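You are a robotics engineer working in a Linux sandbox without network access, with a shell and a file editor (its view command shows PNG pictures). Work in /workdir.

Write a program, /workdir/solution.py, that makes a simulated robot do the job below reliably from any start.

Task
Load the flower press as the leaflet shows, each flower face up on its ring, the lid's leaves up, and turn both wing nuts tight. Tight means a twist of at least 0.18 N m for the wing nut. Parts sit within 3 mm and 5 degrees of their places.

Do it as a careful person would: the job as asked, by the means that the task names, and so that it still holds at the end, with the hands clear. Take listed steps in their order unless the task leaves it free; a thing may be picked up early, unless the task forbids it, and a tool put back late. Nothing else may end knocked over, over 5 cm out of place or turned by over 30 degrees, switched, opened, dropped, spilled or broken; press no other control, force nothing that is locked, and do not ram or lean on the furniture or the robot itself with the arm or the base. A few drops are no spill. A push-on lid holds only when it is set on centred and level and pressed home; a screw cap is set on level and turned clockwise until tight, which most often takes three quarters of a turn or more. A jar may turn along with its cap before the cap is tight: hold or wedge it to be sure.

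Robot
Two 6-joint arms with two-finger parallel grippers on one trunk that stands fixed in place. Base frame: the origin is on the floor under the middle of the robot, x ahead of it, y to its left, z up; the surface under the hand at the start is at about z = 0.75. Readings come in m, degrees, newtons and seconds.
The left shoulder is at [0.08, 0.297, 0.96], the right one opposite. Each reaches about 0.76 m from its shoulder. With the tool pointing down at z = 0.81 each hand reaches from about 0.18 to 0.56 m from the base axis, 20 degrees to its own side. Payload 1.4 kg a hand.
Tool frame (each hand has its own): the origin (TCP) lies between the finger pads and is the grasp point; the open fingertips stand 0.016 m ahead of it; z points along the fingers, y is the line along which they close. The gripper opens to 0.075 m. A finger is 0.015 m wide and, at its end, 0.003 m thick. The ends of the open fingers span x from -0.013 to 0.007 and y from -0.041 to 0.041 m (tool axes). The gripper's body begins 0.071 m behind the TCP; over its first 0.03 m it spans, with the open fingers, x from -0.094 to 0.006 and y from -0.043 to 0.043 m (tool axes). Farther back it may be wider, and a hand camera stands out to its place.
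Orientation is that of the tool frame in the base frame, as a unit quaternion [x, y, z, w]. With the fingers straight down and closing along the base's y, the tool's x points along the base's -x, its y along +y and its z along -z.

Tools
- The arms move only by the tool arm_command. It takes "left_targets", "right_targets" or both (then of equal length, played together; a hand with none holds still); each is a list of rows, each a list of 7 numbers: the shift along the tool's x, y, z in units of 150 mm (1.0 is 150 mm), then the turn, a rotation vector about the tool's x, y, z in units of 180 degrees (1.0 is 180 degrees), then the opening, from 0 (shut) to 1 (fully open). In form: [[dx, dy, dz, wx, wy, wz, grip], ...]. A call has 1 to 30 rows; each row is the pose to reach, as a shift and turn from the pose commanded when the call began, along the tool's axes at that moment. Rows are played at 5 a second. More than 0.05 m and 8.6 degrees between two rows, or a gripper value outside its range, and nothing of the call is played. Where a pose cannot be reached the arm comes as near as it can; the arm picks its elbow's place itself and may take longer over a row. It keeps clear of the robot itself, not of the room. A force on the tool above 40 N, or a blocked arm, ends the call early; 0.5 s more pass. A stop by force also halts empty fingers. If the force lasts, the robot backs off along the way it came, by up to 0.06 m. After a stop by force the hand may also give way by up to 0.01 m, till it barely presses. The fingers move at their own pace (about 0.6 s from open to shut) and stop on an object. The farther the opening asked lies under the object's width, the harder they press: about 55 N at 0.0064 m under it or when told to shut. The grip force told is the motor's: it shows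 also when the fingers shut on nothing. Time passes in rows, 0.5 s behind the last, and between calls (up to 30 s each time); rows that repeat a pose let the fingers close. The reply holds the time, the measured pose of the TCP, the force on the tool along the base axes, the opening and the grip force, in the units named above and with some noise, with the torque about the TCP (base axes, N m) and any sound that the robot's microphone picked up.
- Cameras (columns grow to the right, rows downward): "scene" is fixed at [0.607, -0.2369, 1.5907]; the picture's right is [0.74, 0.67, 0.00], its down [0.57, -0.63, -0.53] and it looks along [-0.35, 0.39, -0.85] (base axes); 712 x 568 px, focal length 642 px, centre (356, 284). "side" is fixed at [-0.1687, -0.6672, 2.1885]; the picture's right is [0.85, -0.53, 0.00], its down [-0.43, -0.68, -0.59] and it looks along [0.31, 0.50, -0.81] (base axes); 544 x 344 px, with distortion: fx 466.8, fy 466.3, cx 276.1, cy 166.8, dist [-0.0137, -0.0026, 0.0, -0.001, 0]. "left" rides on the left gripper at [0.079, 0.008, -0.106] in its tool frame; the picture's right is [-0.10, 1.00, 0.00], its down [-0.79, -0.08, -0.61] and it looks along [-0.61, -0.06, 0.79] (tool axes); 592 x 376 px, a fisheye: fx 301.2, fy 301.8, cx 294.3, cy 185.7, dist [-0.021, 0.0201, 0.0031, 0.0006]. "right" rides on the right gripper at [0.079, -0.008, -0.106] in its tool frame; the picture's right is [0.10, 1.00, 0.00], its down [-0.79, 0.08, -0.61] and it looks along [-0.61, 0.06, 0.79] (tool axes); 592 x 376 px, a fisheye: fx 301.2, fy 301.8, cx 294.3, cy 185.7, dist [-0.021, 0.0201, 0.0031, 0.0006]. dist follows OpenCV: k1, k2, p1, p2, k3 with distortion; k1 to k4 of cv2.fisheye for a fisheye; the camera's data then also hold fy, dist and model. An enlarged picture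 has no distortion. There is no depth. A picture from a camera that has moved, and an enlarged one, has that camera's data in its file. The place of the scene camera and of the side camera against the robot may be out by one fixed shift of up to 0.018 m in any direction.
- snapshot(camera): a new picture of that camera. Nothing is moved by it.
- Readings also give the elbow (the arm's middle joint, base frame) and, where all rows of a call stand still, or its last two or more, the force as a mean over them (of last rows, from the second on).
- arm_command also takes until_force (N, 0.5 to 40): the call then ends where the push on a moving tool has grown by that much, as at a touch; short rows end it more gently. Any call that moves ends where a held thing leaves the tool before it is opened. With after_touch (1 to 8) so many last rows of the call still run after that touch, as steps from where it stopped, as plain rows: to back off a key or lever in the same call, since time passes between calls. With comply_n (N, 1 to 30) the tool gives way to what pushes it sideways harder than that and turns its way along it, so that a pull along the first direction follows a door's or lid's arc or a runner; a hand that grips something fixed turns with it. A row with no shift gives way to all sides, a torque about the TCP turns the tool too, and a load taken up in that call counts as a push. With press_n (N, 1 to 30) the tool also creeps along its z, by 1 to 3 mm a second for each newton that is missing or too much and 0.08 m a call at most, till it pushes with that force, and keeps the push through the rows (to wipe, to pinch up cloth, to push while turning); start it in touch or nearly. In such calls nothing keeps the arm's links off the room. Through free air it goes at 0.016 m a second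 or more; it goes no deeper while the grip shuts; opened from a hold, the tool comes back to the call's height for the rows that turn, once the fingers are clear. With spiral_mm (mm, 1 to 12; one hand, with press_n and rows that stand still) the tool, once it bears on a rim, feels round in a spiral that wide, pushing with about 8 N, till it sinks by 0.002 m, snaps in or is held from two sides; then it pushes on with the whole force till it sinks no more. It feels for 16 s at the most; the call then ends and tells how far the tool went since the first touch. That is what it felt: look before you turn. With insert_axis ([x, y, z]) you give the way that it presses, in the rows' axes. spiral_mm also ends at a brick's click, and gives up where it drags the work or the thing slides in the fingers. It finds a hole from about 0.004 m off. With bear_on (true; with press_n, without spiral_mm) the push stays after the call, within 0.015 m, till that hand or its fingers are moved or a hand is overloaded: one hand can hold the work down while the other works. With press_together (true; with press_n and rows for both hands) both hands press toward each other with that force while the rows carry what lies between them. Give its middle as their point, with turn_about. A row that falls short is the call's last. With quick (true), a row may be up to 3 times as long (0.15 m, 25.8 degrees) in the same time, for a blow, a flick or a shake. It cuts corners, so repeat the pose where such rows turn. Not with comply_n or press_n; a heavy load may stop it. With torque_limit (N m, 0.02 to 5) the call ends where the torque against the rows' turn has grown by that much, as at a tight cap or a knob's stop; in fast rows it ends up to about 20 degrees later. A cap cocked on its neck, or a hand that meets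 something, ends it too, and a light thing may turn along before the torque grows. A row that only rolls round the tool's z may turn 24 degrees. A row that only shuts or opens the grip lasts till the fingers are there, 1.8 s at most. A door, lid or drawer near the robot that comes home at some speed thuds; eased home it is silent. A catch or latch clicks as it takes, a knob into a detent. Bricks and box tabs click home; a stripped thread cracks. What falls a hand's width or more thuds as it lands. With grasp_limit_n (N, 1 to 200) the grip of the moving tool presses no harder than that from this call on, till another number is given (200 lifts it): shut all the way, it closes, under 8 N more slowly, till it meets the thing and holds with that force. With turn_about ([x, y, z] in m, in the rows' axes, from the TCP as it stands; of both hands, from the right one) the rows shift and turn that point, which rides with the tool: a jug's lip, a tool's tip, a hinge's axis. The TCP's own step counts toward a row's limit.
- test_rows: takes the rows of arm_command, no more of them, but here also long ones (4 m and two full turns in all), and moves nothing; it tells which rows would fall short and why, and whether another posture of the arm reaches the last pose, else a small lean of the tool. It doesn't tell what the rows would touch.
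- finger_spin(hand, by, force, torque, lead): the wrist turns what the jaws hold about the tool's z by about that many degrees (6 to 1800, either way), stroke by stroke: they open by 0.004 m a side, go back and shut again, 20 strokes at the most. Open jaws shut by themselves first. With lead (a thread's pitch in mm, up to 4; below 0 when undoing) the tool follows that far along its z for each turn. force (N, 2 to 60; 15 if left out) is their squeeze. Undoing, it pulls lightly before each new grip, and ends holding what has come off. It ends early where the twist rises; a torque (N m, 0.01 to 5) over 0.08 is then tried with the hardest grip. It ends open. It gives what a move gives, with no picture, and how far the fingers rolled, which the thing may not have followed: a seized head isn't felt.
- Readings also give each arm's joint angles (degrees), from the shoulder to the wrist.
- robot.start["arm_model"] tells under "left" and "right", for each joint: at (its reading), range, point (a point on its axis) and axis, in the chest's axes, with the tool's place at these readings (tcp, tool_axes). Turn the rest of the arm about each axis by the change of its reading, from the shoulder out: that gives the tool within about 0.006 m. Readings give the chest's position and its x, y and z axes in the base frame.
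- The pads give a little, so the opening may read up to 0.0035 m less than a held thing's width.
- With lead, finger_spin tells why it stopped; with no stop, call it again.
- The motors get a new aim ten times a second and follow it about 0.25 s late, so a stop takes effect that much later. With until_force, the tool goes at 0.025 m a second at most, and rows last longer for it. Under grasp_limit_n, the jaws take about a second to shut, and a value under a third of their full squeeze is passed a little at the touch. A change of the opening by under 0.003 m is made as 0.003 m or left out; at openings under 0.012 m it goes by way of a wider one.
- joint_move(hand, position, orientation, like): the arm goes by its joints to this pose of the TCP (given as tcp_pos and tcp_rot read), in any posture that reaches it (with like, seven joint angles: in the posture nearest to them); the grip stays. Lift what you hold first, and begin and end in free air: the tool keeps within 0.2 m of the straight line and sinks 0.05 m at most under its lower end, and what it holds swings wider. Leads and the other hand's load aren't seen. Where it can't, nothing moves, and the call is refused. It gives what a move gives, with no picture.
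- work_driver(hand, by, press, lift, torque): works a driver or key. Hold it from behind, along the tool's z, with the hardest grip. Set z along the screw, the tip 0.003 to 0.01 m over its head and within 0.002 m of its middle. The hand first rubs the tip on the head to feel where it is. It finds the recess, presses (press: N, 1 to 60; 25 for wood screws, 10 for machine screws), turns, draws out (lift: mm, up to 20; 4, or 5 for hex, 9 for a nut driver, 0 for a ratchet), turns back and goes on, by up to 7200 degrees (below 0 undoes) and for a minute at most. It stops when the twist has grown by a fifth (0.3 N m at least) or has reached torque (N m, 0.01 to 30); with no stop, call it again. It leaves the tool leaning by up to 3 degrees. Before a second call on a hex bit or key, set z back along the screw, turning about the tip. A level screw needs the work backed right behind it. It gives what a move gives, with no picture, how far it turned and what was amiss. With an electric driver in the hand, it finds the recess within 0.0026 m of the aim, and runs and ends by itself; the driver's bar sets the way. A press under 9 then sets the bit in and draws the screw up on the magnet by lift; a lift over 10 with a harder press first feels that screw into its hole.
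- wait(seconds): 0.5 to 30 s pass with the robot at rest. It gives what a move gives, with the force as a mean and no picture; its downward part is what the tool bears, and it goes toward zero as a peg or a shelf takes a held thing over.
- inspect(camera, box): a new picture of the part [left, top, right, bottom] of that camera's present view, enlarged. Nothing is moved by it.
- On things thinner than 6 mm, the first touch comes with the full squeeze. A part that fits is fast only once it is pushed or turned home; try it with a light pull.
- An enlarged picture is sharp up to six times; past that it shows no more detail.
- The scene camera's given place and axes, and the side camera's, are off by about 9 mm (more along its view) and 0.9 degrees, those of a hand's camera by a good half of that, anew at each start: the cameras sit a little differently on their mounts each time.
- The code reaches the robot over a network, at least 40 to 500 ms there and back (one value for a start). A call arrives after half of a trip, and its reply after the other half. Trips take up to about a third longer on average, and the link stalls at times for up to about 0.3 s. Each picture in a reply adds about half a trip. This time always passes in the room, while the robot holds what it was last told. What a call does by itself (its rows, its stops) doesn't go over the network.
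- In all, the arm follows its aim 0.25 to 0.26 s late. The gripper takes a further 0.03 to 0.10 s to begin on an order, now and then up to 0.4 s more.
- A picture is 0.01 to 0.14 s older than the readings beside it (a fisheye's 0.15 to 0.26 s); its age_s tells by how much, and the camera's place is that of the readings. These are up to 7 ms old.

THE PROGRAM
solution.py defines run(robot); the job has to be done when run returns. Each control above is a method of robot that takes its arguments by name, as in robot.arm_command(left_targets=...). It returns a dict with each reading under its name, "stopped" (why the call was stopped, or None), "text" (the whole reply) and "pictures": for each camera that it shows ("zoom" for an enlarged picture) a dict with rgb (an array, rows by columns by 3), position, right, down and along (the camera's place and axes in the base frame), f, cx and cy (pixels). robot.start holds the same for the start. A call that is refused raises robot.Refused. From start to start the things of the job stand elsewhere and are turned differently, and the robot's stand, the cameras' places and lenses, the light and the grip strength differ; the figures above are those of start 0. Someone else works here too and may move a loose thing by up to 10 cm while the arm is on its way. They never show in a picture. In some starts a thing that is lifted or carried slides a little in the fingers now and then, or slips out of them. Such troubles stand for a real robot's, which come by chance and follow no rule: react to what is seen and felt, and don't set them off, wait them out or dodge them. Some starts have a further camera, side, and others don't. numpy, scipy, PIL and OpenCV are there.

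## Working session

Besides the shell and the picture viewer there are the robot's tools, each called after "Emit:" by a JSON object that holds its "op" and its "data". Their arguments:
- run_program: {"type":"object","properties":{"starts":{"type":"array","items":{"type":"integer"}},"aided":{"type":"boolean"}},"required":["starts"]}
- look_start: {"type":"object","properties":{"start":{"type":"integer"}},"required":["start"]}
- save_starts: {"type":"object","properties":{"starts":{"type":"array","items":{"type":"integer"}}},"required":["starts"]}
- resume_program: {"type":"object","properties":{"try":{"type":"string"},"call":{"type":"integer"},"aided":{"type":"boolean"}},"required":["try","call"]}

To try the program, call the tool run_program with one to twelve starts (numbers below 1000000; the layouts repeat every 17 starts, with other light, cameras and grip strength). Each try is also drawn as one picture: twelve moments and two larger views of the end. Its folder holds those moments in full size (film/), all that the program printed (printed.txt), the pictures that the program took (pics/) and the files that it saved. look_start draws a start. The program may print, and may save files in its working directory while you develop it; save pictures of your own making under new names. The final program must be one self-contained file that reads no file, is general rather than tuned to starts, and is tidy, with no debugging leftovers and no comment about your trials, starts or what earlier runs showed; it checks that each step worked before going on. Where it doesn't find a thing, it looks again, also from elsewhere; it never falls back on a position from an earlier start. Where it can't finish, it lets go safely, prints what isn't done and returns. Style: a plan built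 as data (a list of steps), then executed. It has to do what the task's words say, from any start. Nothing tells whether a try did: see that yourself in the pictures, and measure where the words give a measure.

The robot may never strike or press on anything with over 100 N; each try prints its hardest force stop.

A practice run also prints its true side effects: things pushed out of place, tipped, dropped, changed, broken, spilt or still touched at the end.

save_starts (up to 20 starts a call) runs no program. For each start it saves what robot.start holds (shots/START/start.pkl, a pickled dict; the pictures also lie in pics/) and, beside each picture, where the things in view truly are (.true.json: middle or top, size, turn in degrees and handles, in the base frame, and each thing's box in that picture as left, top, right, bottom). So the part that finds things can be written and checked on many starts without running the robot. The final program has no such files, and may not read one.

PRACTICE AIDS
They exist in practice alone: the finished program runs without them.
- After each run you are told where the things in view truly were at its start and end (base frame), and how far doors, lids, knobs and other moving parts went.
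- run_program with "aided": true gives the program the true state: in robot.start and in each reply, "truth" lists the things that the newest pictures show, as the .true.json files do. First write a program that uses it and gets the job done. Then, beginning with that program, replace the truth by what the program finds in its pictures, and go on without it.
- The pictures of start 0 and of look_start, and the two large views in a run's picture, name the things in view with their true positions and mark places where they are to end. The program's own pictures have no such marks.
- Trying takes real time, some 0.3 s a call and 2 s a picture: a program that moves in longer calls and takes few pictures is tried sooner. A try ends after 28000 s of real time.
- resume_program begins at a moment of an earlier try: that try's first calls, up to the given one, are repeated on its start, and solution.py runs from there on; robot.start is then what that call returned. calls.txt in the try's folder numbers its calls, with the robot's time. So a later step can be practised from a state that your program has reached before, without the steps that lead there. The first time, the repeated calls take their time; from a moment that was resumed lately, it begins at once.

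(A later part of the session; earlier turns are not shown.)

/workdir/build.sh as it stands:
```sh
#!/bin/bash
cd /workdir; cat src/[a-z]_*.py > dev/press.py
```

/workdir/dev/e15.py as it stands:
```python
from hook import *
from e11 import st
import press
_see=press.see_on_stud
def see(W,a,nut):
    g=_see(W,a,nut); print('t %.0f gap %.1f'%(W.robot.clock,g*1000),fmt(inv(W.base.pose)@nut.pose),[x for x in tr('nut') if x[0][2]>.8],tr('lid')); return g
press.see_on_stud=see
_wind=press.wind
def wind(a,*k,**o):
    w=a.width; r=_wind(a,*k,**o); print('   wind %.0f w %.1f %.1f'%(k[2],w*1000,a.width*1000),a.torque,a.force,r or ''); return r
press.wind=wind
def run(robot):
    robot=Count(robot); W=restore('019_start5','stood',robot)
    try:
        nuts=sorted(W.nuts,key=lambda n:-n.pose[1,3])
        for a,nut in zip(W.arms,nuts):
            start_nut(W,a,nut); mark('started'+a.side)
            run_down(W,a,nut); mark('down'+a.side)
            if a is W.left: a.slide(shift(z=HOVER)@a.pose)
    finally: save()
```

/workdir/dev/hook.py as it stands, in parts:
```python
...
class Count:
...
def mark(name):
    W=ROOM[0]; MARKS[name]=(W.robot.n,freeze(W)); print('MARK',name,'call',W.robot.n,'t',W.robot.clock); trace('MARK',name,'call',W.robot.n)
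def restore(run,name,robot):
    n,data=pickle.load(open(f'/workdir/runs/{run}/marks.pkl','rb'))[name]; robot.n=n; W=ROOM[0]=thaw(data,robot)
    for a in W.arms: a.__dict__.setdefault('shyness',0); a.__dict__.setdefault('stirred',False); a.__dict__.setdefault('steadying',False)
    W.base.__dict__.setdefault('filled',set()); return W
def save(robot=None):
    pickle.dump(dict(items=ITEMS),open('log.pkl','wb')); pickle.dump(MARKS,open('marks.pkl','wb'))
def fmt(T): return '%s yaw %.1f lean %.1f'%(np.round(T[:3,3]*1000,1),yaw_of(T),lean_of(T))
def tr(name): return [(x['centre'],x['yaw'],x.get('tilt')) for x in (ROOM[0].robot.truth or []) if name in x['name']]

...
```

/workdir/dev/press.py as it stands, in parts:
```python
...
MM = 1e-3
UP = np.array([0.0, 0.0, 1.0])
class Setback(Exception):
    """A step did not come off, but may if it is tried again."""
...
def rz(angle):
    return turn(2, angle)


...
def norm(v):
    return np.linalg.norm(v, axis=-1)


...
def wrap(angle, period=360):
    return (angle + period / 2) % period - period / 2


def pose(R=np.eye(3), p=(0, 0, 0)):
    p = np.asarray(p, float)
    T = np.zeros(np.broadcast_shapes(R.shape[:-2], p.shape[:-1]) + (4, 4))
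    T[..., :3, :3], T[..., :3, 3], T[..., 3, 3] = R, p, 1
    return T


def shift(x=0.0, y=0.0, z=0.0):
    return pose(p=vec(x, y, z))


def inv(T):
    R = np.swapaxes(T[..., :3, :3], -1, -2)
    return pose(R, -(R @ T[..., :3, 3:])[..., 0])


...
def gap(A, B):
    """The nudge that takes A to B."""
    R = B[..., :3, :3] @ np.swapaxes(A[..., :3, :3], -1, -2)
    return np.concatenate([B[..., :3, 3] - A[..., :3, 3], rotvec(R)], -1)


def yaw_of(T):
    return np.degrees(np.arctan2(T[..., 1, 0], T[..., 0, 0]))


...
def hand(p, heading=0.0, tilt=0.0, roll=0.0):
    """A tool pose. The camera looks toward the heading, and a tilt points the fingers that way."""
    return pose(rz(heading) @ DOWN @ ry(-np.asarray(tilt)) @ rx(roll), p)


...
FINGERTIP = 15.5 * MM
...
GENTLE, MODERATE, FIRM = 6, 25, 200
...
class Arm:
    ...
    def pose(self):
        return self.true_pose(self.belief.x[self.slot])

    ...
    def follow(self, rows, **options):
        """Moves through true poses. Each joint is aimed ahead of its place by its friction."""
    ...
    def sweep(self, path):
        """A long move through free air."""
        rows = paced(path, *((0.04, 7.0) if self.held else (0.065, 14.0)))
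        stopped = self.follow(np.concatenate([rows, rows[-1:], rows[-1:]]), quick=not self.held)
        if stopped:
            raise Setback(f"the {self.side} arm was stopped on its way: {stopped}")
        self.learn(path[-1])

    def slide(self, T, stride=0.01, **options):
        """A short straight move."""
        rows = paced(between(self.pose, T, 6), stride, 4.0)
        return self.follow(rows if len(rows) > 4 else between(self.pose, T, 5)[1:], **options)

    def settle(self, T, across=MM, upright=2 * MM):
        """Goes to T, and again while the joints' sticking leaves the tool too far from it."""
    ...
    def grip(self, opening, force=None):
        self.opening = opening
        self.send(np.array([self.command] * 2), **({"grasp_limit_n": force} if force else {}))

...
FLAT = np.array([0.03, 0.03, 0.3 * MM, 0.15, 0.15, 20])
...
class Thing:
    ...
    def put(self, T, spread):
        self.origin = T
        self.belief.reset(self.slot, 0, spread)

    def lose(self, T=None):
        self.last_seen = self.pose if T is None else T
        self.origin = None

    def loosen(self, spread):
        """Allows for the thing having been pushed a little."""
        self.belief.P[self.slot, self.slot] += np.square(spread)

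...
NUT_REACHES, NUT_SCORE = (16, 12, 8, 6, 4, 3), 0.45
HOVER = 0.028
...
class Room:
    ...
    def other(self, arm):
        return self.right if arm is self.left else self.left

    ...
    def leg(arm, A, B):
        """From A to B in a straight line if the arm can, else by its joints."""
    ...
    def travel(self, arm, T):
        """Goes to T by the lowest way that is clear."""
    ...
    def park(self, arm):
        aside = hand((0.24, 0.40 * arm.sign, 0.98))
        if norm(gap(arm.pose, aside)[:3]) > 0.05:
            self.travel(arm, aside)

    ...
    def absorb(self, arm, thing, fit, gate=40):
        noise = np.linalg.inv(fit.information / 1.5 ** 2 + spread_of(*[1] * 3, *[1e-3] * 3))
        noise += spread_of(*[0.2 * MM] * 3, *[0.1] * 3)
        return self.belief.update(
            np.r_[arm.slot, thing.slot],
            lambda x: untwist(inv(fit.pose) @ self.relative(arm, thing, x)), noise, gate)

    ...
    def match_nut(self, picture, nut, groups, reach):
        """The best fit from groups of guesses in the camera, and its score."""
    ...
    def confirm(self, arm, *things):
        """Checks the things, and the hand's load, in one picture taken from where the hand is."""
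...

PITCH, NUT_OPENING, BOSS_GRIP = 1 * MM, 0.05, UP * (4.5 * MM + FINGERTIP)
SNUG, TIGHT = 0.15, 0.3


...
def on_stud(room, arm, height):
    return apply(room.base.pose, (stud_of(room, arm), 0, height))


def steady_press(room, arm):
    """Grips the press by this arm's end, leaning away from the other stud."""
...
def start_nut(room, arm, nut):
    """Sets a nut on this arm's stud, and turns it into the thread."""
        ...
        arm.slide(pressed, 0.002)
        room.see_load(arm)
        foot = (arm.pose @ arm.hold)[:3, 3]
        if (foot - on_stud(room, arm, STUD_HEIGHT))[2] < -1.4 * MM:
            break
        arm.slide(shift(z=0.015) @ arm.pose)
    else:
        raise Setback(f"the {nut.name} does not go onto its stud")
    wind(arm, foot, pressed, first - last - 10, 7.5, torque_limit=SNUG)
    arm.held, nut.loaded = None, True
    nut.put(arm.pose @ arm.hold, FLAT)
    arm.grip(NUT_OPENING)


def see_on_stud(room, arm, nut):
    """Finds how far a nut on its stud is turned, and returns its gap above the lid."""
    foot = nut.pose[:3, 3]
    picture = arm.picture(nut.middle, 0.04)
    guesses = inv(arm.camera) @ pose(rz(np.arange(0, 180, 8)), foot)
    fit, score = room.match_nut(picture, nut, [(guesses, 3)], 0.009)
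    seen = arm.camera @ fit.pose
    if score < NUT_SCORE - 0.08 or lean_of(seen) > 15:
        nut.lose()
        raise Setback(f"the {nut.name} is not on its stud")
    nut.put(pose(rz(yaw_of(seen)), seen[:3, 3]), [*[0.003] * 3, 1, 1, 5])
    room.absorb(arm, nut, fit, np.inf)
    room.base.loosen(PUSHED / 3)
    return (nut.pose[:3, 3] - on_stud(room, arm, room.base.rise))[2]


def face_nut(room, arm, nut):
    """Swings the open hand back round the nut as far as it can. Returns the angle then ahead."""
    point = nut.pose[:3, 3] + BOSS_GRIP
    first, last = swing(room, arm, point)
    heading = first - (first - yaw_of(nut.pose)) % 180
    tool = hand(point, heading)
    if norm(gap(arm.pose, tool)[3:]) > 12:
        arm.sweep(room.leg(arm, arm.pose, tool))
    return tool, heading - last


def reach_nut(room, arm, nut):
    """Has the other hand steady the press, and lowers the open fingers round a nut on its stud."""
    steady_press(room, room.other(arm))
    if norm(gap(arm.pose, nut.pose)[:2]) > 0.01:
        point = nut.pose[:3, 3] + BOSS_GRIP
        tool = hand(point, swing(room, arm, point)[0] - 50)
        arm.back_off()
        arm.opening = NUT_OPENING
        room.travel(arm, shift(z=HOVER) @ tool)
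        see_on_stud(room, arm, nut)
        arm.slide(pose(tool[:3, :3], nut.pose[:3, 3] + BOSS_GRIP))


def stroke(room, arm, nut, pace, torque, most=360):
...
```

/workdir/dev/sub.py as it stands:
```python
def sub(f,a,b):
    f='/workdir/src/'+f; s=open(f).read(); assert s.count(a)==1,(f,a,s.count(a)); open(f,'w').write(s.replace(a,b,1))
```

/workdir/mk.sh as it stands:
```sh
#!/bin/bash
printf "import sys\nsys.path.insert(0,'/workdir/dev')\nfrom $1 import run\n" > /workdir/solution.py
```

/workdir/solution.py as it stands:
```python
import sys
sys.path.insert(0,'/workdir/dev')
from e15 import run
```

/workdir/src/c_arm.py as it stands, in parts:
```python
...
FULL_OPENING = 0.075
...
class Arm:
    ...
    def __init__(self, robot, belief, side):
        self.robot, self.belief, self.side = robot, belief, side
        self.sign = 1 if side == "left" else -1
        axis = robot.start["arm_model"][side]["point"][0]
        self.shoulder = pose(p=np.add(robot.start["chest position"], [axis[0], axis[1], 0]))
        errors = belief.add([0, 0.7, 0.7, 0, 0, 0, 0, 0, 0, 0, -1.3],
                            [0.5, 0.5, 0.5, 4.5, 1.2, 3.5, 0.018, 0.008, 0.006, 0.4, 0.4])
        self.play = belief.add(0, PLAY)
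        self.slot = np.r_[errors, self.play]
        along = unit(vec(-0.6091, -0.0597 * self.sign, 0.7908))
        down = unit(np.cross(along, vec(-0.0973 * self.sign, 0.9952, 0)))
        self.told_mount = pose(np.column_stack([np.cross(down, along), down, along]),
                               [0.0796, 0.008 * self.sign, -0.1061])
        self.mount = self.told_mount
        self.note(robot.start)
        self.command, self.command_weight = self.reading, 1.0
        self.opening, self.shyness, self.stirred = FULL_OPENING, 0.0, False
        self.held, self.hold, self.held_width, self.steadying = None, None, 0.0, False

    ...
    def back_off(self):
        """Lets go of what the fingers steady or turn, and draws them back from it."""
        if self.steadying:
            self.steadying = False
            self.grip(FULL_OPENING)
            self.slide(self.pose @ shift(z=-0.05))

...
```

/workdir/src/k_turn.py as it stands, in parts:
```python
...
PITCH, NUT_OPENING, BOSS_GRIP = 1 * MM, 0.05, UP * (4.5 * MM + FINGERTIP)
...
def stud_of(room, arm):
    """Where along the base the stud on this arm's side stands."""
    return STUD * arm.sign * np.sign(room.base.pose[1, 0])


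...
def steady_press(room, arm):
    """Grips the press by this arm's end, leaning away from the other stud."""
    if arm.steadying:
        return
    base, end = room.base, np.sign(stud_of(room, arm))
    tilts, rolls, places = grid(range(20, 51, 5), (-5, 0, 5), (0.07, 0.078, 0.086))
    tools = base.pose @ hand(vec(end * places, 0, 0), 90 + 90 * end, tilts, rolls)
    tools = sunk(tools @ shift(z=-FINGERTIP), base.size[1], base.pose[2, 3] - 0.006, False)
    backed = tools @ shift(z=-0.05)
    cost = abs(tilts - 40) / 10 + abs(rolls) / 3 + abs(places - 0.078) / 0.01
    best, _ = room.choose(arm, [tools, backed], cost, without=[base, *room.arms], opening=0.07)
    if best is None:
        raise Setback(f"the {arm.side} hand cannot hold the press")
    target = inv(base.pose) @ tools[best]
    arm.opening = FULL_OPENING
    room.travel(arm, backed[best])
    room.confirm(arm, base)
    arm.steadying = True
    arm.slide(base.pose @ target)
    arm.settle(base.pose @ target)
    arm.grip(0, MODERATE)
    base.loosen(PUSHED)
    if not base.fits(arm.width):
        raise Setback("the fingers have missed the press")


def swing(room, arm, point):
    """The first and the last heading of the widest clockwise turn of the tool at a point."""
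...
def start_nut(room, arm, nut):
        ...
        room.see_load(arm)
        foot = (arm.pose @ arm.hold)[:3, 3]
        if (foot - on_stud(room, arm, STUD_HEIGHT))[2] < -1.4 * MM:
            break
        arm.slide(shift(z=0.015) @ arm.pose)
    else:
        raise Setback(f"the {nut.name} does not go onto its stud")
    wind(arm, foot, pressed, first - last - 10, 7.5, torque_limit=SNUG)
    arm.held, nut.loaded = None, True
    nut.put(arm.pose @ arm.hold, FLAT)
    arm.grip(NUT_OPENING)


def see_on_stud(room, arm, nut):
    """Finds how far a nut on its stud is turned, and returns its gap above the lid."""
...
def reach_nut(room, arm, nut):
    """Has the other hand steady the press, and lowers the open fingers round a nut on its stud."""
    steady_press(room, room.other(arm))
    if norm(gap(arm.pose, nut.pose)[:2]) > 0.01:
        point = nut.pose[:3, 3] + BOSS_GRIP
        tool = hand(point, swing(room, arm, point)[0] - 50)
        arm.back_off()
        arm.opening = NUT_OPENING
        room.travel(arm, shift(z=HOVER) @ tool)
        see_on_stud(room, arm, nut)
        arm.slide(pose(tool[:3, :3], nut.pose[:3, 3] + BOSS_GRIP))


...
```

```bash
cd /workdir && head -28 runs/024_start5/printed.txt | cut -c1-110; cat > dev/e16.py <<'EOF'
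from e15 import *
def run(robot):
    robot=Count(robot); W=restore('024_start5','downright',robot)
    try:
        nuts=sorted(W.nuts,key=lambda n:-n.pose[1,3])
        for a,nut,top in ((W.right,nuts[1],.35),(W.left,nuts[0],1.2)):
            reach_nut(W,a,nut); mark('reach'+a.side)
            for k in range(4):
                face_nut(W,a,nut); see(W,a,nut); tool,angle=face_nut(W,a,nut)
                a.settle(tool,1.5*MM,1.2*MM); a.grip(0,FIRM); hold=inv(a.pose)@nut.pose; c=nut.pose[:3,3]; out=[]
                for t in range(0,int(angle)-5,10):
                    an=t+np.array([4,8,10,10,10]); T=pose(rz(-an),c-UP*PITCH*an[:,None]/360)@pose(p=-c)@tool
                    a.follow(T); out.append('%d:%.2f/%.1f/%.1f'%(t+10,a.torque[2],gap(T[-1],a.pose)[5],a.width*1000))
                    if 'crack' in robot.last['text']: out.append('CRACK')
                    if a.torque[2]>top or 'crack' in robot.last['text']: break
                print(' '.join(out)); done=a.torque[2]>top or 'crack' in robot.last['text']
                nut.put(pose(rz(yaw_of(a.pose@hold)),(a.pose@hold)[:3,3]),FLAT); a.grip(NUT_OPENING)
                if done: break
            see(W,a,nut); a.slide(shift(z=HOVER)@a.pose)
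    finally: save()
EOF
./mk.sh e16
```

```text
   wind 225 w 33.0 33.0 [-0.15 -0.08  0.08] [-1.1  0.7  2.6] 
MARK startedleft call 256 t 547.2
t 550 gap 5.0 [-80.3   1.4  31. ] yaw -139.9 lean 0.7 [([0.358, 0.079, 0.816], -61.0, 0)] [([0.343, 0.002, 0.7
   wind 96 w 11.6 11.6 [-0.07  0.14  0.06] [ 3.1 -1.2  0.3] 
t 566 gap 4.4 [-80.2   3.1  30.4] yaw 123.1 lean 0.7 [([0.359, 0.079, 0.816], -157.0, 0)] [([0.344, 0.002, 0.7
   wind 179 w 11.7 11.4 [-0.04 -0.01  0.05] [-0.8  0.6  2.4] 
t 584 gap 3.6 [-80.5   3.5  29.6] yaw 126.0 lean 0.7 [([0.359, 0.079, 0.815], 26.0, 0)] [([0.344, 0.002, 0.795
   wind 182 w 12.4 12.1 [ 0.01 -0.09  0.07] [-1.  -0.5  0.4] 
t 603 gap 3.4 [-80.3   3.7  29.4] yaw 125.7 lean 0.6 [([0.359, 0.079, 0.815], -154.0, 0)] [([0.344, 0.002, 0.7
   wind 182 w 12.4 12.1 [-0.09  0.06  0.06] [ 0.1 -0.4  0.7] 
t 624 gap 3.9 [-80.    3.1  29.9] yaw 128.3 lean 0.2 [([0.359, 0.079, 0.814], 27.0, 0)] [([0.344, 0.002, 0.795
   wind 184 w 11.2 11.1 [0.01 0.04 0.06] [-0.2  0.7  1.4] 
t 643 gap 3.2 [-80.1   3.4  29.2] yaw 124.7 lean 0.6 [([0.359, 0.079, 0.814], -156.0, 0)] [([0.344, 0.002, 0.7
   wind 181 w 12.1 11.7 [-0.1   0.03  0.03] [-1.2  0.5  0.5] 
t 662 gap 2.1 [-80.5   3.6  28.1] yaw 124.8 lean 0.7 [([0.359, 0.079, 0.813], 25.0, 0)] [([0.344, 0.002, 0.795
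   wind 181 w 11.7 11.6 [0.02 0.17 0.07] [ 1.7 -0.7  1.4] 
t 680 gap 1.3 [-80.7   3.8  27.3] yaw 124.7 lean 0.7 [([0.359, 0.079, 0.813], -155.0, 0)] [([0.344, 0.002, 0.7
   wind 181 w 12.2 11.9 [0.   0.03 0.01] [ 0.9 -0.1  1.7] 
t 697 gap 2.4 [-80.1   2.6  28.4] yaw 129.1 lean 0.3 [([0.359, 0.079, 0.812], 28.0, 0)] [([0.344, 0.002, 0.795
   wind 185 w 11.2 11.1 [-0.04  0.07  0.07] [ 1.  -1.   1.2] 
t 715 gap 1.4 [-80.3   2.8  27.4] yaw 124.5 lean 0.5 [([0.359, 0.079, 0.812], -156.0, 0)] [([0.344, 0.002, 0.7
   wind 181 w 11.6 11.2 [-0.04  0.09  0.05] [ 0.  -0.7  1.5] 
t 733 gap 0.3 [-80.5   3.2  26.3] yaw 125.1 lean 0.6 [([0.359, 0.079, 0.811], 25.0, 0)] [([0.344, 0.002, 0.795
MARK downleft call 338 t 732.9
   wind 225 w 33.0 33.0 [-0.13  0.09  0.07] [1.2 0.3 1.6] 
MARK startedright call 372 t 802.0
t 805 gap 4.7 [77.8 -0.1 30.7] yaw 121.2 lean 0.4 [([0.358, 0.08, 0.811], 26.0, 0), ([0.33, -0.076, 0.816], 21
   wind 97 w 11.2 11.2 [-0.06 -0.02  0.06] [-0.2 -2.1  2.5] 
```

Emit:
{"op": "resume_program", "data": {"try": "024_start5", "call": 454, "aided": true}}

```text
start 5: the program crashed; ended at 1066 s after 45 calls; force stops 0; side effects: none; picture: runs/025_start5/film.png
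truly, at the start (base frame, m): press base middle [0.547, 0.033, 0.784], turned -22.0 degrees; white blotting pad middle [0.359, 0.366, 0.777], turned -88.0 degrees; green blotting pad middle [0.454, 0.369, 0.777], turned -88.0 degrees; press lid middle [0.549, 0.372, 0.781], turned -88.0 degrees; pink cosmos middle [0.559, -0.133, 0.781], turned -88.0 degrees; yellow daisy middle [0.409, -0.137, 0.781], turned -88.0 degrees; purple aster middle [0.484, -0.135, 0.781], turned -88.0 degrees; wing nut middle [0.479, 0.231, 0.764], turned 78.0 degrees; wing nut middle [0.332, 0.161, 0.764], turned 60.0 degrees; blue project board middle [0.456, 0.134, 0.754], turned -88.0 degrees; slatted rest middle [0.454, 0.369, 0.767], turned -88.0 degrees; drying stand middle [0.484, -0.135, 0.769], turned -88.0 degrees
truly, at the end (base frame, m): press base middle [0.347, 0.024, 0.784], turned -51.0 degrees; white blotting pad middle [0.347, 0.024, 0.777], turned -51.0 degrees; green blotting pad middle [0.347, 0.025, 0.787], turned -51.0 degrees; press lid middle [0.347, 0.025, 0.795], turned -51.0 degrees; wing nut middle [0.297, 0.085, 0.812], turned 59.0 degrees; wing nut middle [0.397, -0.037, 0.81], turned -111.0 degrees; blue project board middle [0.456, 0.134, 0.754], turned -88.0 degrees; drying stand middle [0.484, -0.135, 0.769], turned -88.0 degrees; slatted rest middle [0.454, 0.369, 0.767], turned -88.0 degrees; flower press leaflet middle [0.765, 0.05, 0.883], turned -90.0 degrees
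MARK reachright call 454 t 0
t 0 gap 0.2 [77.8 -0.9 26.2] yaw -169.8 lean 0.7 [([0.358, 0.079, 0.812], 10.0, 0), ([0.33, -0.076, 0.811], 90.0, 0)] [([0.344, 0.002, 0.795], -100.0, 0)]
10:0.08/0.3/11.7 20:0.02/0.1/11.7 30:0.06/0.2/11.7 40:0.06/0.1/11.7 50:0.04/0.2/11.7 60:0.03/0.3/11.7 70:0.01/0.0/11.6 80:0.03/0.2/11.6 90:0.03/0.2/11.6 100:0.01/-0.1/11.6 110:0.02/0.0/11.6 120:0.05/0.2/11.6 130:0.02/0.1/11.4 140:0.02/0.1/11.2 150:0.01/0.1/11.2 160:0.00/0.1/11.2
t 1023 gap 0.2 [78.1 -1.4 26.2] yaw -143.3 lean 0.3 [([0.358, 0.079, 0.812], 10.0, 0), ([0.329, -0.076, 0.81], -63.0, 0)] [([0.344, 0.002, 0.795], -100.0, 0)]
10:0.03/0.8/11.9 20:0.03/0.1/11.2 30:0.03/0.7/10.9 40:0.08/0.6/10.9 50:0.09/0.6/10.9 60:0.02/0.6/10.9 70:0.19/2.0/10.9 80:0.24/2.0/10.9 90:0.30/2.2/10.9 100:0.32/2.5/10.9 110:0.33/2.5/10.9 120:0.36/3.0/10.9
t 1050 gap -0.2 [79.2 -1.2 25.8] yaw 119.1 lean 0.2 [([0.359, 0.079, 0.812], 9.0, 0), ([0.328, -0.076, 0.81], -161.0, 0)] [([0.344, 0.002, 0.795], -101.0, 0)]
MARK reachleft call 498 t 1061.8
Traceback (most recent call last):
  File "/workdir/dev/e16.py", line 9, in run
    face_nut(W,a,nut); see(W,a,nut); tool,angle=face_nut(W,a,nut)
    ~~~~~~~~^^^^^^^^^
  File "/workdir/dev/press.py", line 1813, in face_nut
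    arm.sweep(room.leg(arm, arm.pose, tool))
    ~~~~~~~~~^^^^^^^^^^^^^^^^^^^^^^^^^^^^^^^
  File "/workdir/dev/press.py", line 652, in sweep
    raise Setback(f"the {self.side} arm was stopped on its way: {stopped}")
press.Setback: the left arm was stopped on its way: stopped in row 12 (left hand): the held thing left the tool; the commanded pose is now the measured one
```

```bash
cd /workdir && python - <<'EOF'
import sys; sys.path.insert(0,'dev')
from sub import sub
sub('c_arm.py',"self.held_width, self.steadying = None, None, 0.0, False","self.held_width, self.astride = None, None, 0.0, None")
sub('c_arm.py',"""        if self.steadying:
            self.steadying = False
""","""        if self.astride:
            self.astride = None
""")
sub('k_turn.py',"""    if arm.steadying:
        return
    base, end = room.base, np.sign(stud_of(room, arm))
""","""    base, end = room.base, np.sign(stud_of(room, arm))
    if arm.astride is base:
        return
""")
sub('k_turn.py',"""    arm.opening = FULL_OPENING
    room.travel(arm, backed[best])
    room.confirm(arm, base)
    arm.steadying = True
""","""    arm.opening = FULL_OPENING
    room.travel(arm, backed[best])
    room.confirm(arm, base)
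    arm.astride = base
""")
sub('k_turn.py',"""    arm.held, nut.loaded = None, True
""","""    arm.held, arm.astride, nut.loaded = None, nut, True
""")
sub('k_turn.py',"""    if norm(gap(arm.pose, nut.pose)[:2]) > 0.01:
        point = nut.pose[:3, 3] + BOSS_GRIP
        tool = hand(point, swing(room, arm, point)[0] - 50)
        arm.back_off()
        arm.opening = NUT_OPENING
        room.travel(arm, shift(z=HOVER) @ tool)
        see_on_stud(room, arm, nut)
""","""    if arm.astride is not nut:
        point = nut.pose[:3, 3] + BOSS_GRIP
        tool = hand(point, swing(room, arm, point)[0] - 50)
        room.travel(arm, shift(z=HOVER) @ tool)
        see_on_stud(room, arm, nut)
        arm.astride, arm.opening = nut, NUT_OPENING
""")
sub('../dev/hook.py',"a.__dict__.setdefault('steadying',False)","a.__dict__.setdefault('astride',W.base if a.__dict__.get('steadying') else None)")
EOF
./build.sh; sed -i 's/        for a,nut,top in/        W.right.astride=nuts[1]\n        for a,nut,top in/; s/; a.slide(shift(z=HOVER)@a.pose)$//' dev/e16.py; cat dev/e16.py | head -8
```

```text
from e15 import *
def run(robot):
    robot=Count(robot); W=restore('024_start5','downright',robot)
    try:
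        nuts=sorted(W.nuts,key=lambda n:-n.pose[1,3])
        W.right.astride=nuts[1]
        for a,nut,top in ((W.right,nuts[1],.35),(W.left,nuts[0],1.2)):
            reach_nut(W,a,nut); mark('reach'+a.side)
```

Emit:
{"op": "resume_program", "data": {"try": "024_start5", "call": 454, "aided": true}}

```text
start 5: the program ran to its end; ended at 1182 s after 111 calls; force stops 0; side effects: press base is still touched; press pad low is still touched; press pad high is still touched; press lid is still touched; picture: runs/026_start5/film.png
truly, at the start (base frame, m): press base middle [0.547, 0.033, 0.784], turned -22.0 degrees; white blotting pad middle [0.359, 0.366, 0.777], turned -88.0 degrees; green blotting pad middle [0.454, 0.369, 0.777], turned -88.0 degrees; press lid middle [0.549, 0.372, 0.781], turned -88.0 degrees; pink cosmos middle [0.559, -0.133, 0.781], turned -88.0 degrees; yellow daisy middle [0.409, -0.137, 0.781], turned -88.0 degrees; purple aster middle [0.484, -0.135, 0.781], turned -88.0 degrees; wing nut middle [0.479, 0.231, 0.764], turned 78.0 degrees; wing nut middle [0.332, 0.161, 0.764], turned 60.0 degrees; blue project board middle [0.456, 0.134, 0.754], turned -88.0 degrees; slatted rest middle [0.454, 0.369, 0.767], turned -88.0 degrees; drying stand middle [0.484, -0.135, 0.769], turned -88.0 degrees
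truly, at the end (base frame, m): press base middle [0.353, 0.0, 0.784], turned -106.0 degrees; white blotting pad middle [0.353, -0.001, 0.778], turned -106.0 degrees; green blotting pad middle [0.354, 0.0, 0.787], turned -106.0 degrees; press lid middle [0.353, 0.0, 0.795], turned -106.0 degrees; wing nut middle [0.374, 0.076, 0.811], turned 40.0 degrees; wing nut middle [0.331, -0.076, 0.811], turned -170.0 degrees; blue project board middle [0.456, 0.134, 0.754], turned -88.0 degrees; drying stand middle [0.484, -0.135, 0.769], turned -88.0 degrees; slatted rest middle [0.454, 0.369, 0.767], turned -88.0 degrees; flower press leaflet middle [0.765, 0.05, 0.883], turned -90.0 degrees
K reachright call 454 t 0
t 0 gap 0.4 [77.8 -0.7 26.4] yaw -169.8 lean 0.7 [([0.358, 0.079, 0.812], 10.0, 0), ([0.33, -0.076, 0.811], 90.0, 0)] [([0.344, 0.002, 0.795], -100.0, 0)]
10:0.04/0.2/11.4 20:0.02/-0.0/11.4 30:0.05/0.1/11.4 40:0.05/-0.1/11.2 50:0.05/-0.1/11.2 60:0.04/0.3/11.2 70:0.06/0.1/11.2 80:0.06/0.2/11.2 90:0.02/0.3/11.2 100:0.03/0.0/11.1 110:0.07/0.3/11.1 120:0.01/0.1/11.1 130:0.01/-0.1/11.1 140:0.02/0.3/10.9 150:0.02/0.4/10.9 160:0.07/-0.0/2.0
t 1023 gap 0.1 [78.  -1.2 26.1] yaw -148.8 lean 0.5 [([0.358, 0.079, 0.812], 10.0, 0), ([0.329, -0.076, 0.81], -70.0, 0)] [([0.344, 0.002, 0.795], -100.0, 0)]
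10:0.08/0.4/12.2 20:0.03/0.2/12.2 30:0.04/0.2/11.6 40:0.05/0.4/11.2 50:0.09/0.6/11.1 60:0.20/2.1/11.1 70:0.24/1.8/11.1 80:0.28/1.9/11.1 90:0.29/2.3/11.1 100:0.34/2.6/11.1 110:0.34/2.7/11.1 120:0.42/2.9/11.1
t 1051 gap 0.4 [79.4 -1.1 26.4] yaw 113.0 lean 0.7 [([0.359, 0.079, 0.812], 9.0, 0), ([0.329, -0.076, 0.81], -166.0, 0)] [([0.344, 0.002, 0.795], -101.0, 1)]
t 1078 gap 1.2 [-77.8  -0.9  27.2] yaw 110.0 lean 1.2 [([0.359, 0.079, 0.812], 9.0, 0), ([0.329, -0.076, 0.81], -166.0, 0)] [([0.344, 0.002, 0.795], -101.0, 0)]
MARK reachleft call 508 t 1081.2
t 1083 gap 0.6 [-77.8  -1.2  26.6] yaw 110.2 lean 0.8 [([0.359, 0.079, 0.812], 9.0, 0), ([0.329, -0.076, 0.81], -166.0, 0)] [([0.344, 0.002, 0.795], -101.0, 0)]
10:0.04/0.3/11.4 20:0.11/0.4/11.1 30:0.07/0.3/11.1 40:0.08/0.4/11.1 50:0.09/0.5/11.1 60:0.06/0.6/11.1 70:0.08/0.4/11.1 80:0.08/0.5/11.1 90:0.08/0.6/11.1 100:0.09/0.6/10.9 110:0.03/0.4/10.9 120:0.09/0.6/10.9 130:0.08/0.6/10.9 140:0.09/0.4/10.9 150:0.11/0.7/10.9 160:0.05/0.6/10.9
t 1121 gap 1.0 [-79.   -0.2  27. ] yaw 147.9 lean 0.9 [([0.359, 0.079, 0.811], -134.0, 0), ([0.329, -0.076, 0.81], -166.0, 0)] [([0.345, 0.002, 0.795], -101.0, 0)]
10:0.04/0.4/11.1 20:0.08/0.3/10.9 30:0.06/0.5/10.7 40:0.11/0.5/10.7 50:0.10/0.4/10.5 60:0.11/0.6/10.5 70:0.08/0.2/10.5 80:0.09/0.6/10.5 90:0.08/0.6/10.5 100:0.06/0.5/10.5 110:0.11/0.6/10.4 120:0.09/0.7/2.0 130:0.12/0.7/2.0 140:0.14/0.8/2.0 150:0.14/1.0/2.0 160:0.16/1.1/2.0 170:0.16/0.9/2.0 180:0.15/1.1/2.0 190:0.82/4.1/2.4 200:1.17/6.3/4.3
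t 1170 gap 1.0 [-79.5   6.   27. ] yaw 143.6 lean 0.4 [([0.366, 0.078, 0.811], 42.0, 0), ([0.328, -0.075, 0.81], -168.0, 0)] [([0.347, 0.002, 0.795], -104.0, 0)]
10:0.80/3.8/2.6 20:1.11/6.7/4.1 30:1.21/7.8/6.5
t 1182 gap -0.7 [-78.5  14.9  25.3] yaw 140.6 lean 0.8 [([0.374, 0.076, 0.811], 40.0, 1), ([0.331, -0.076, 0.811], -170.0, 1)] [([0.353, 0.0, 0.795], -106.0, 1)]
```

```bash
cd /workdir && python - <<'EOF'
s=open('src/k_turn.py').read()
i=s.index('def see_on_stud')
s=s[:i]+'''def see_on_stud(room, arm, nut):
    """Finds how a nut on its stud is turned. Returns by how much that differs from the belief."""
    picture = arm.picture(nut.middle, 0.04)
    guesses = inv(arm.camera) @ nut.pose @ pose(rz(np.arange(0, 180, 8)))
    fit, score = room.match_nut(picture, nut, [(guesses, 3)], 0.009)
    seen = arm.camera @ fit.pose
    turned = yaw_of(seen) - yaw_of(nut.pose)
    nut.origin = nut.origin @ pose(rz(turned))
    nut.loosen([2 * MM, 2 * MM, 0.1 * MM, 0.5, 0.5, 5])
    if score < NUT_SCORE - 0.08 or not room.absorb(arm, nut, fit, 80):
        nut.lose()
        raise Setback(f"the {nut.name} is not on its stud")
    return wrap(turned, 180)


def face_nut(room, arm, nut):
    """Swings the open hand back round the nut. Returns its pose, and the angle that is then ahead."""
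    point = nut.pose[:3, 3] + BOSS_GRIP
    first, last = swing(room, arm, point)
    heading = first - (first - yaw_of(nut.pose) + WING_PLAY) % 180
    tool = hand(point, heading)
    if norm(gap(arm.pose, tool)[3:]) > 12:
        arm.sweep(room.leg(arm, arm.pose, tool))
    return tool, heading - last


def reach_nut(room, arm, nut):
    """Has the other hand steady the press, and lowers the open fingers round a nut on its stud."""
    steady_press(room, room.other(arm))
    if arm.astride is not nut:
        point = nut.pose[:3, 3] + BOSS_GRIP
        tool = hand(point, swing(room, arm, point)[0] - 50)
        room.travel(arm, shift(z=HOVER) @ tool)
        see_on_stud(room, arm, nut)
        arm.astride, arm.opening = nut, NUT_OPENING
        arm.slide(pose(tool[:3, :3], nut.pose[:3, 3] + BOSS_GRIP))
    face_nut(room, arm, nut)
    see_on_stud(room, arm, nut)


def stroke(room, arm, nut, pace, torque):
    """Closes the fingers on a nut's boss, so that they drive a wing, and turns as far as they can.

    Returns how far the nut has turned, and whether its twist rose by the torque.
    """
    tool, angle = face_nut(room, arm, nut)
    arm.settle(tool, 1.5 * MM, 1.2 * MM)
    arm.grip(BOSS_OPENING, FIRM)
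    if arm.width > 0.02:
        raise Setback(f"the fingers do not close round the {nut.name}")
    before = arm.pose
    stopped = wind(arm, nut.pose[:3, 3], tool, angle, pace, torque_limit=torque)
    turned = (10 - gap(before, arm.pose)[5]) % 360 - 10
    nut.origin = shift(z=-PITCH * turned / 360) @ nut.origin @ pose(rz(-turned))
    arm.grip(NUT_OPENING)
    face_nut(room, arm, nut)
    return turned - see_on_stud(room, arm, nut), "torque" in (stopped or "")


def run_down(room, arm, nut):
    """Turns a nut down its stud until it is about to touch the lid."""
    reach_nut(room, arm, nut)
    for _ in range(20):
        if (nut.pose[:3, 3] - on_stud(room, arm, room.base.rise))[2] < PITCH:
            return
        if stroke(room, arm, nut, 7.5, TIGHT)[1]:
            return
    raise Setback(f"the {nut.name} does not run down its stud")


def tighten(room, arm, nut):
    """Turns a nut until it resists. Returns how far it went."""
    reach_nut(room, arm, nut)
    total = 0
    for _ in range(12):
        turned, resisted = stroke(room, arm, nut, 5, TIGHT)
        total += turned
        if resisted:
            return total
    raise Setback(f"the {nut.name} does not come tight")
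'''
s=s.replace('''PITCH, NUT_OPENING, BOSS_GRIP = 1 * MM, 0.05, UP * (4.5 * MM + FINGERTIP)
SNUG, TIGHT = 0.15, 0.3
''','''PITCH, TIGHT = 1 * MM, 0.3
NUT_OPENING, BOSS_OPENING, BOSS_GRIP, WING_PLAY = 0.05, 0.0105, UP * (4 * MM + FINGERTIP), 10
''').replace("torque_limit=SNUG","torque_limit=TIGHT").replace("nut.put(arm.pose @ arm.hold, FLAT)","nut.put(pose(rz(yaw_of(arm.pose @ arm.hold)), (arm.pose @ arm.hold)[:3, 3]), [MM, MM, MM, 1, 1, 5])")
open('src/k_turn.py','w').write(s)
EOF
./build.sh; cat > dev/e15.py <<'EOF'
from hook import *
import press
_see=press.see_on_stud
def see(W,a,nut):
    g=_see(W,a,nut); print('t %.0f off %.0f'%(W.robot.clock,g),fmt(inv(W.base.pose)@nut.pose),[x[:2] for x in tr('nut') if x[0][2]>.8],tr('lid')); return g
press.see_on_stud=see
_wind=press.wind
def wind(a,*k,**o):
    w=a.width; f=a.robot.last[a.side+'_gripper_force']; r=_wind(a,*k,**o); print('   wind %.0f w %.1f %.1f f %.0f'%(k[2],w*1000,a.width*1000,f),a.torque,a.force,r or ''); return r
press.wind=wind
def run(robot):
    robot=Count(robot); W=restore('019_start5','stood',robot)
    try:
        nuts=sorted(W.nuts,key=lambda n:-n.pose[1,3])
        for a,nut in zip(W.arms,nuts):
            start_nut(W,a,nut); mark('started'+a.side)
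            run_down(W,a,nut); mark('down'+a.side)
        for i in (1,0,1,0):
            print('TIGHTEN',tighten(W,W.arms[i],nuts[i])); mark('tight%d'%robot.n)
        for a in W.arms: W.park(a)
    finally: save()
EOF
./mk.sh e15
```

```text
(no output)
```

Emit:
{"op": "resume_program", "data": {"try": "019_start5", "call": 229, "aided": true}}

```text
start 5: the program crashed; ended at 532 s after 21 calls; force stops 0; side effects: press base is still touched; press lid is still touched; press nut is still touched; picture: runs/027_start5/film.png
truly, at the start (base frame, m): press base middle [0.547, 0.033, 0.784], turned -22.0 degrees; white blotting pad middle [0.359, 0.366, 0.777], turned -88.0 degrees; green blotting pad middle [0.454, 0.369, 0.777], turned -88.0 degrees; press lid middle [0.549, 0.372, 0.781], turned -88.0 degrees; pink cosmos middle [0.559, -0.133, 0.781], turned -88.0 degrees; yellow daisy middle [0.409, -0.137, 0.781], turned -88.0 degrees; purple aster middle [0.484, -0.135, 0.781], turned -88.0 degrees; wing nut middle [0.479, 0.231, 0.764], turned 78.0 degrees; wing nut middle [0.332, 0.161, 0.764], turned 60.0 degrees; blue project board middle [0.456, 0.134, 0.754], turned -88.0 degrees; slatted rest middle [0.454, 0.369, 0.767], turned -88.0 degrees; drying stand middle [0.484, -0.135, 0.769], turned -88.0 degrees
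truly, at the end (base frame, m): press base middle [0.343, 0.001, 0.784], turned -100.0 degrees; white blotting pad middle [0.343, 0.001, 0.777], turned -100.0 degrees; green blotting pad middle [0.343, 0.001, 0.787], turned -100.0 degrees; press lid middle [0.343, 0.002, 0.795], turned -100.0 degrees; wing nut middle [0.357, 0.079, 0.817], turned 163.0 degrees; wing nut middle [0.453, -0.031, 0.769], turned 176.0 degrees; blue project board middle [0.456, 0.134, 0.754], turned -88.0 degrees; drying stand middle [0.484, -0.135, 0.769], turned -88.0 degrees; slatted rest middle [0.454, 0.369, 0.767], turned -88.0 degrees; flower press leaflet middle [0.765, 0.05, 0.883], turned -90.0 degrees
Traceback (most recent call last):
  File "/workdir/dev/e15.py", line 16, in run
    start_nut(W,a,nut); mark('started'+a.side)
    ~~~~~~~~~^^^^^^^^^
  File "/workdir/dev/press.py", line 1784, in start_nut
    wind(arm, foot, pressed, first - last - 10, 7.5, torque_limit=TIGHT)
    ~~~~^^^^^^^^^^^^^^^^^^^^^^^^^^^^^^^^^^^^^^^^^^^^^^^^^^^^^^^^^^^^^^^^
  File "/workdir/dev/e15.py", line 9, in wind
    w=a.width; f=a.robot.last[a.side+'_gripper_force']; r=_wind(a,*k,**o); print('   wind %.0f w %.1f %.1f f %.0f'%(k[2],w*1000,a.width*1000,f),a.torque,a.force,r or ''); return r
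                 ~~~~~~~~~~~~^^^^^^^^^^^^^^^^^^^^^^^^^
KeyError: 'left_gripper_force'
```

```bash
cd /workdir && sed -i "s/w=a.width; f=a.robot.last\[a.side+'_gripper_force'\]; r=_wind(a,\*k,\*\*o);/w=a.width; r=_wind(a,*k,**o); f=a.robot.last[a.side+'_gripper_force'];/" dev/e15.py && grep -n "w=a.width" dev/e15.py | cut -c1-120
```

```text
9:    w=a.width; r=_wind(a,*k,**o); f=a.robot.last[a.side+'_gripper_force']; print('   wind %.0f w %.1f %.1f f %.0f'%(k[
```

Emit:
{"op": "resume_program", "data": {"try": "019_start5", "call": 229, "aided": true}}

```text
start 5: the program ran to its end; ended at 1178 s after 315 calls; force stops 0; side effects: none; picture: runs/028_start5/film.png
truly, at the start (base frame, m): press base middle [0.547, 0.033, 0.784], turned -22.0 degrees; white blotting pad middle [0.359, 0.366, 0.777], turned -88.0 degrees; green blotting pad middle [0.454, 0.369, 0.777], turned -88.0 degrees; press lid middle [0.549, 0.372, 0.781], turned -88.0 degrees; pink cosmos middle [0.559, -0.133, 0.781], turned -88.0 degrees; yellow daisy middle [0.409, -0.137, 0.781], turned -88.0 degrees; purple aster middle [0.484, -0.135, 0.781], turned -88.0 degrees; wing nut middle [0.479, 0.231, 0.764], turned 78.0 degrees; wing nut middle [0.332, 0.161, 0.764], turned 60.0 degrees; blue project board middle [0.456, 0.134, 0.754], turned -88.0 degrees; slatted rest middle [0.454, 0.369, 0.767], turned -88.0 degrees; drying stand middle [0.484, -0.135, 0.769], turned -88.0 degrees
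truly, at the end (base frame, m): press base middle [0.342, 0.0, 0.784], turned -101.0 degrees; white blotting pad middle [0.342, 0.0, 0.777], turned -101.0 degrees; green blotting pad middle [0.342, 0.001, 0.786], turned -101.0 degrees; press lid middle [0.342, 0.001, 0.795], turned -101.0 degrees; wing nut middle [0.357, 0.078, 0.811], turned 163.0 degrees; wing nut middle [0.327, -0.077, 0.81], turned -159.0 degrees; slatted rest middle [0.454, 0.369, 0.767], turned -88.0 degrees; blue project board middle [0.456, 0.134, 0.754], turned -88.0 degrees; statice sprig middle [0.591, 0.549, 0.793], turned 180.0 degrees; small cotton boll middle [0.587, 0.559, 0.788], turned 180.0 degrees; drying stand middle [0.484, -0.135, 0.769], turned -88.0 degrees; seed head middle [0.606, 0.546, 0.794], turned 180.0 degrees; bunny tail middle [0.604, 0.573, 0.799], turned 180.0 degrees; straw flower middle [0.62, 0.554, 0.799], turned 180.0 degrees; cotton boll middle [0.598, 0.587, 0.791], turned 180.0 degrees
81], -159.0)] [([0.343, 0.001, 0.796], -100.0, 1)]
   wind 187 w 13.1 12.4 f 12 [ 0.01 -0.01  0.12] [-0.8  1.3  1.8] 
t 1023 off 10 [-79.7   0.9  26.4] yaw -35.7 lean 0.2 [([0.357, 0.078, 0.812], -137.0), ([0.328, -0.077, 0.81], -159.0)] [([0.343, 0.001, 0.795], -101.0, 1)]
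   wind 190 w 12.9 12.2 f 11 [0.13 0.05 0.16] [ 1.5 -1.8  1. ] 
t 1047 off 9 [-79.9   1.   25.9] yaw 143.0 lean 0.7 [([0.357, 0.078, 0.811], 42.0), ([0.328, -0.077, 0.81], -159.0)] [([0.343, 0.001, 0.795], -101.0, 0)]
   wind 189 w 12.6 12.2 f 11 [0.1  0.03 0.14] [ 0.1 -1.   1.6] 
t 1067 off 10 [-80.3   0.8  25.4] yaw -35.8 lean 0.6 [([0.357, 0.078, 0.811], -137.0), ([0.328, -0.077, 0.81], -159.0)] [([0.343, 0.001, 0.795], -101.0, 0)]
   wind 190 w 12.8 13.3 f 20 [-0.09  0.26  0.24] [ 2.8 -1.4  0. ] stopped in row 18 (left hand): the torque grew by the amount asked; the commanded pose is now the measured one
t 1077 off 15 [-78.5  -0.8  25.2] yaw -95.7 lean 0.5 [([0.357, 0.078, 0.811], 163.0), ([0.327, -0.077, 0.81], -159.0)] [([0.343, 0.001, 0.795], -101.0, 0)]
TIGHTEN 596.4239134551685
MARK tight492 call 492 t 1077.0
t 1105 off 0 [79.1 -1.9 25.5] yaw -57.5 lean 0.3 [([0.357, 0.078, 0.811], 163.0), ([0.327, -0.077, 0.81], -159.0)] [([0.343, 0.001, 0.795], -101.0, 0)]
t 1111 off -1 [79.8 -0.7 25.5] yaw 121.2 lean 0.7 [([0.357, 0.078, 0.811], 163.0), ([0.327, -0.077, 0.81], -159.0)] [([0.342, 0.001, 0.795], -101.0, 0)]
   wind 86 w 12.8 12.8 f 16 [-0.18 -0.07  0.25] [-0.3  0.2  0.7] stopped in row 5 (right hand): the torque grew by the amount asked; the commanded pose is now the measured one
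t 1122 off 14 [80.1 -0.7 25.5] yaw 121.7 lean 0.3 [([0.357, 0.078, 0.811], 163.0), ([0.327, -0.077, 0.81], -159.0)] [([0.342, 0.001, 0.795], -101.0, 0)]
TIGHTEN -0.5206400853709638
MARK tight515 call 515 t 1121.5
t 1149 off -1 [-77.   -0.9  25.3] yaw 83.7 lean 0.6 [([0.357, 0.078, 0.811], 163.0), ([0.327, -0.077, 0.81], -159.0)] [([0.342, 0.001, 0.795], -101.0, 0)]
t 1155 off 0 [-76.5  -1.5  25.4] yaw 84.3 lean 0.9 [([0.356, 0.078, 0.811], 163.0), ([0.327, -0.077, 0.81], -159.0)] [([0.342, 0.001, 0.795], -101.0, 0)]
   wind 130 w 12.6 13.4 f 19 [-0.08  0.15  0.22] [-0.3 -0.3 -0.2] stopped in row 5 (left hand): the torque grew by the amount asked; the commanded pose is now the measured one
t 1164 off 15 [-76.2  -1.5  25.4] yaw 84.5 lean 0.4 [([0.357, 0.078, 0.811], 163.0), ([0.327, -0.077, 0.81], -159.0)] [([0.342, 0.001, 0.795], -101.0, 0)]
TIGHTEN -0.21635984390138674
MARK tight538 call 538 t 1163.6
```

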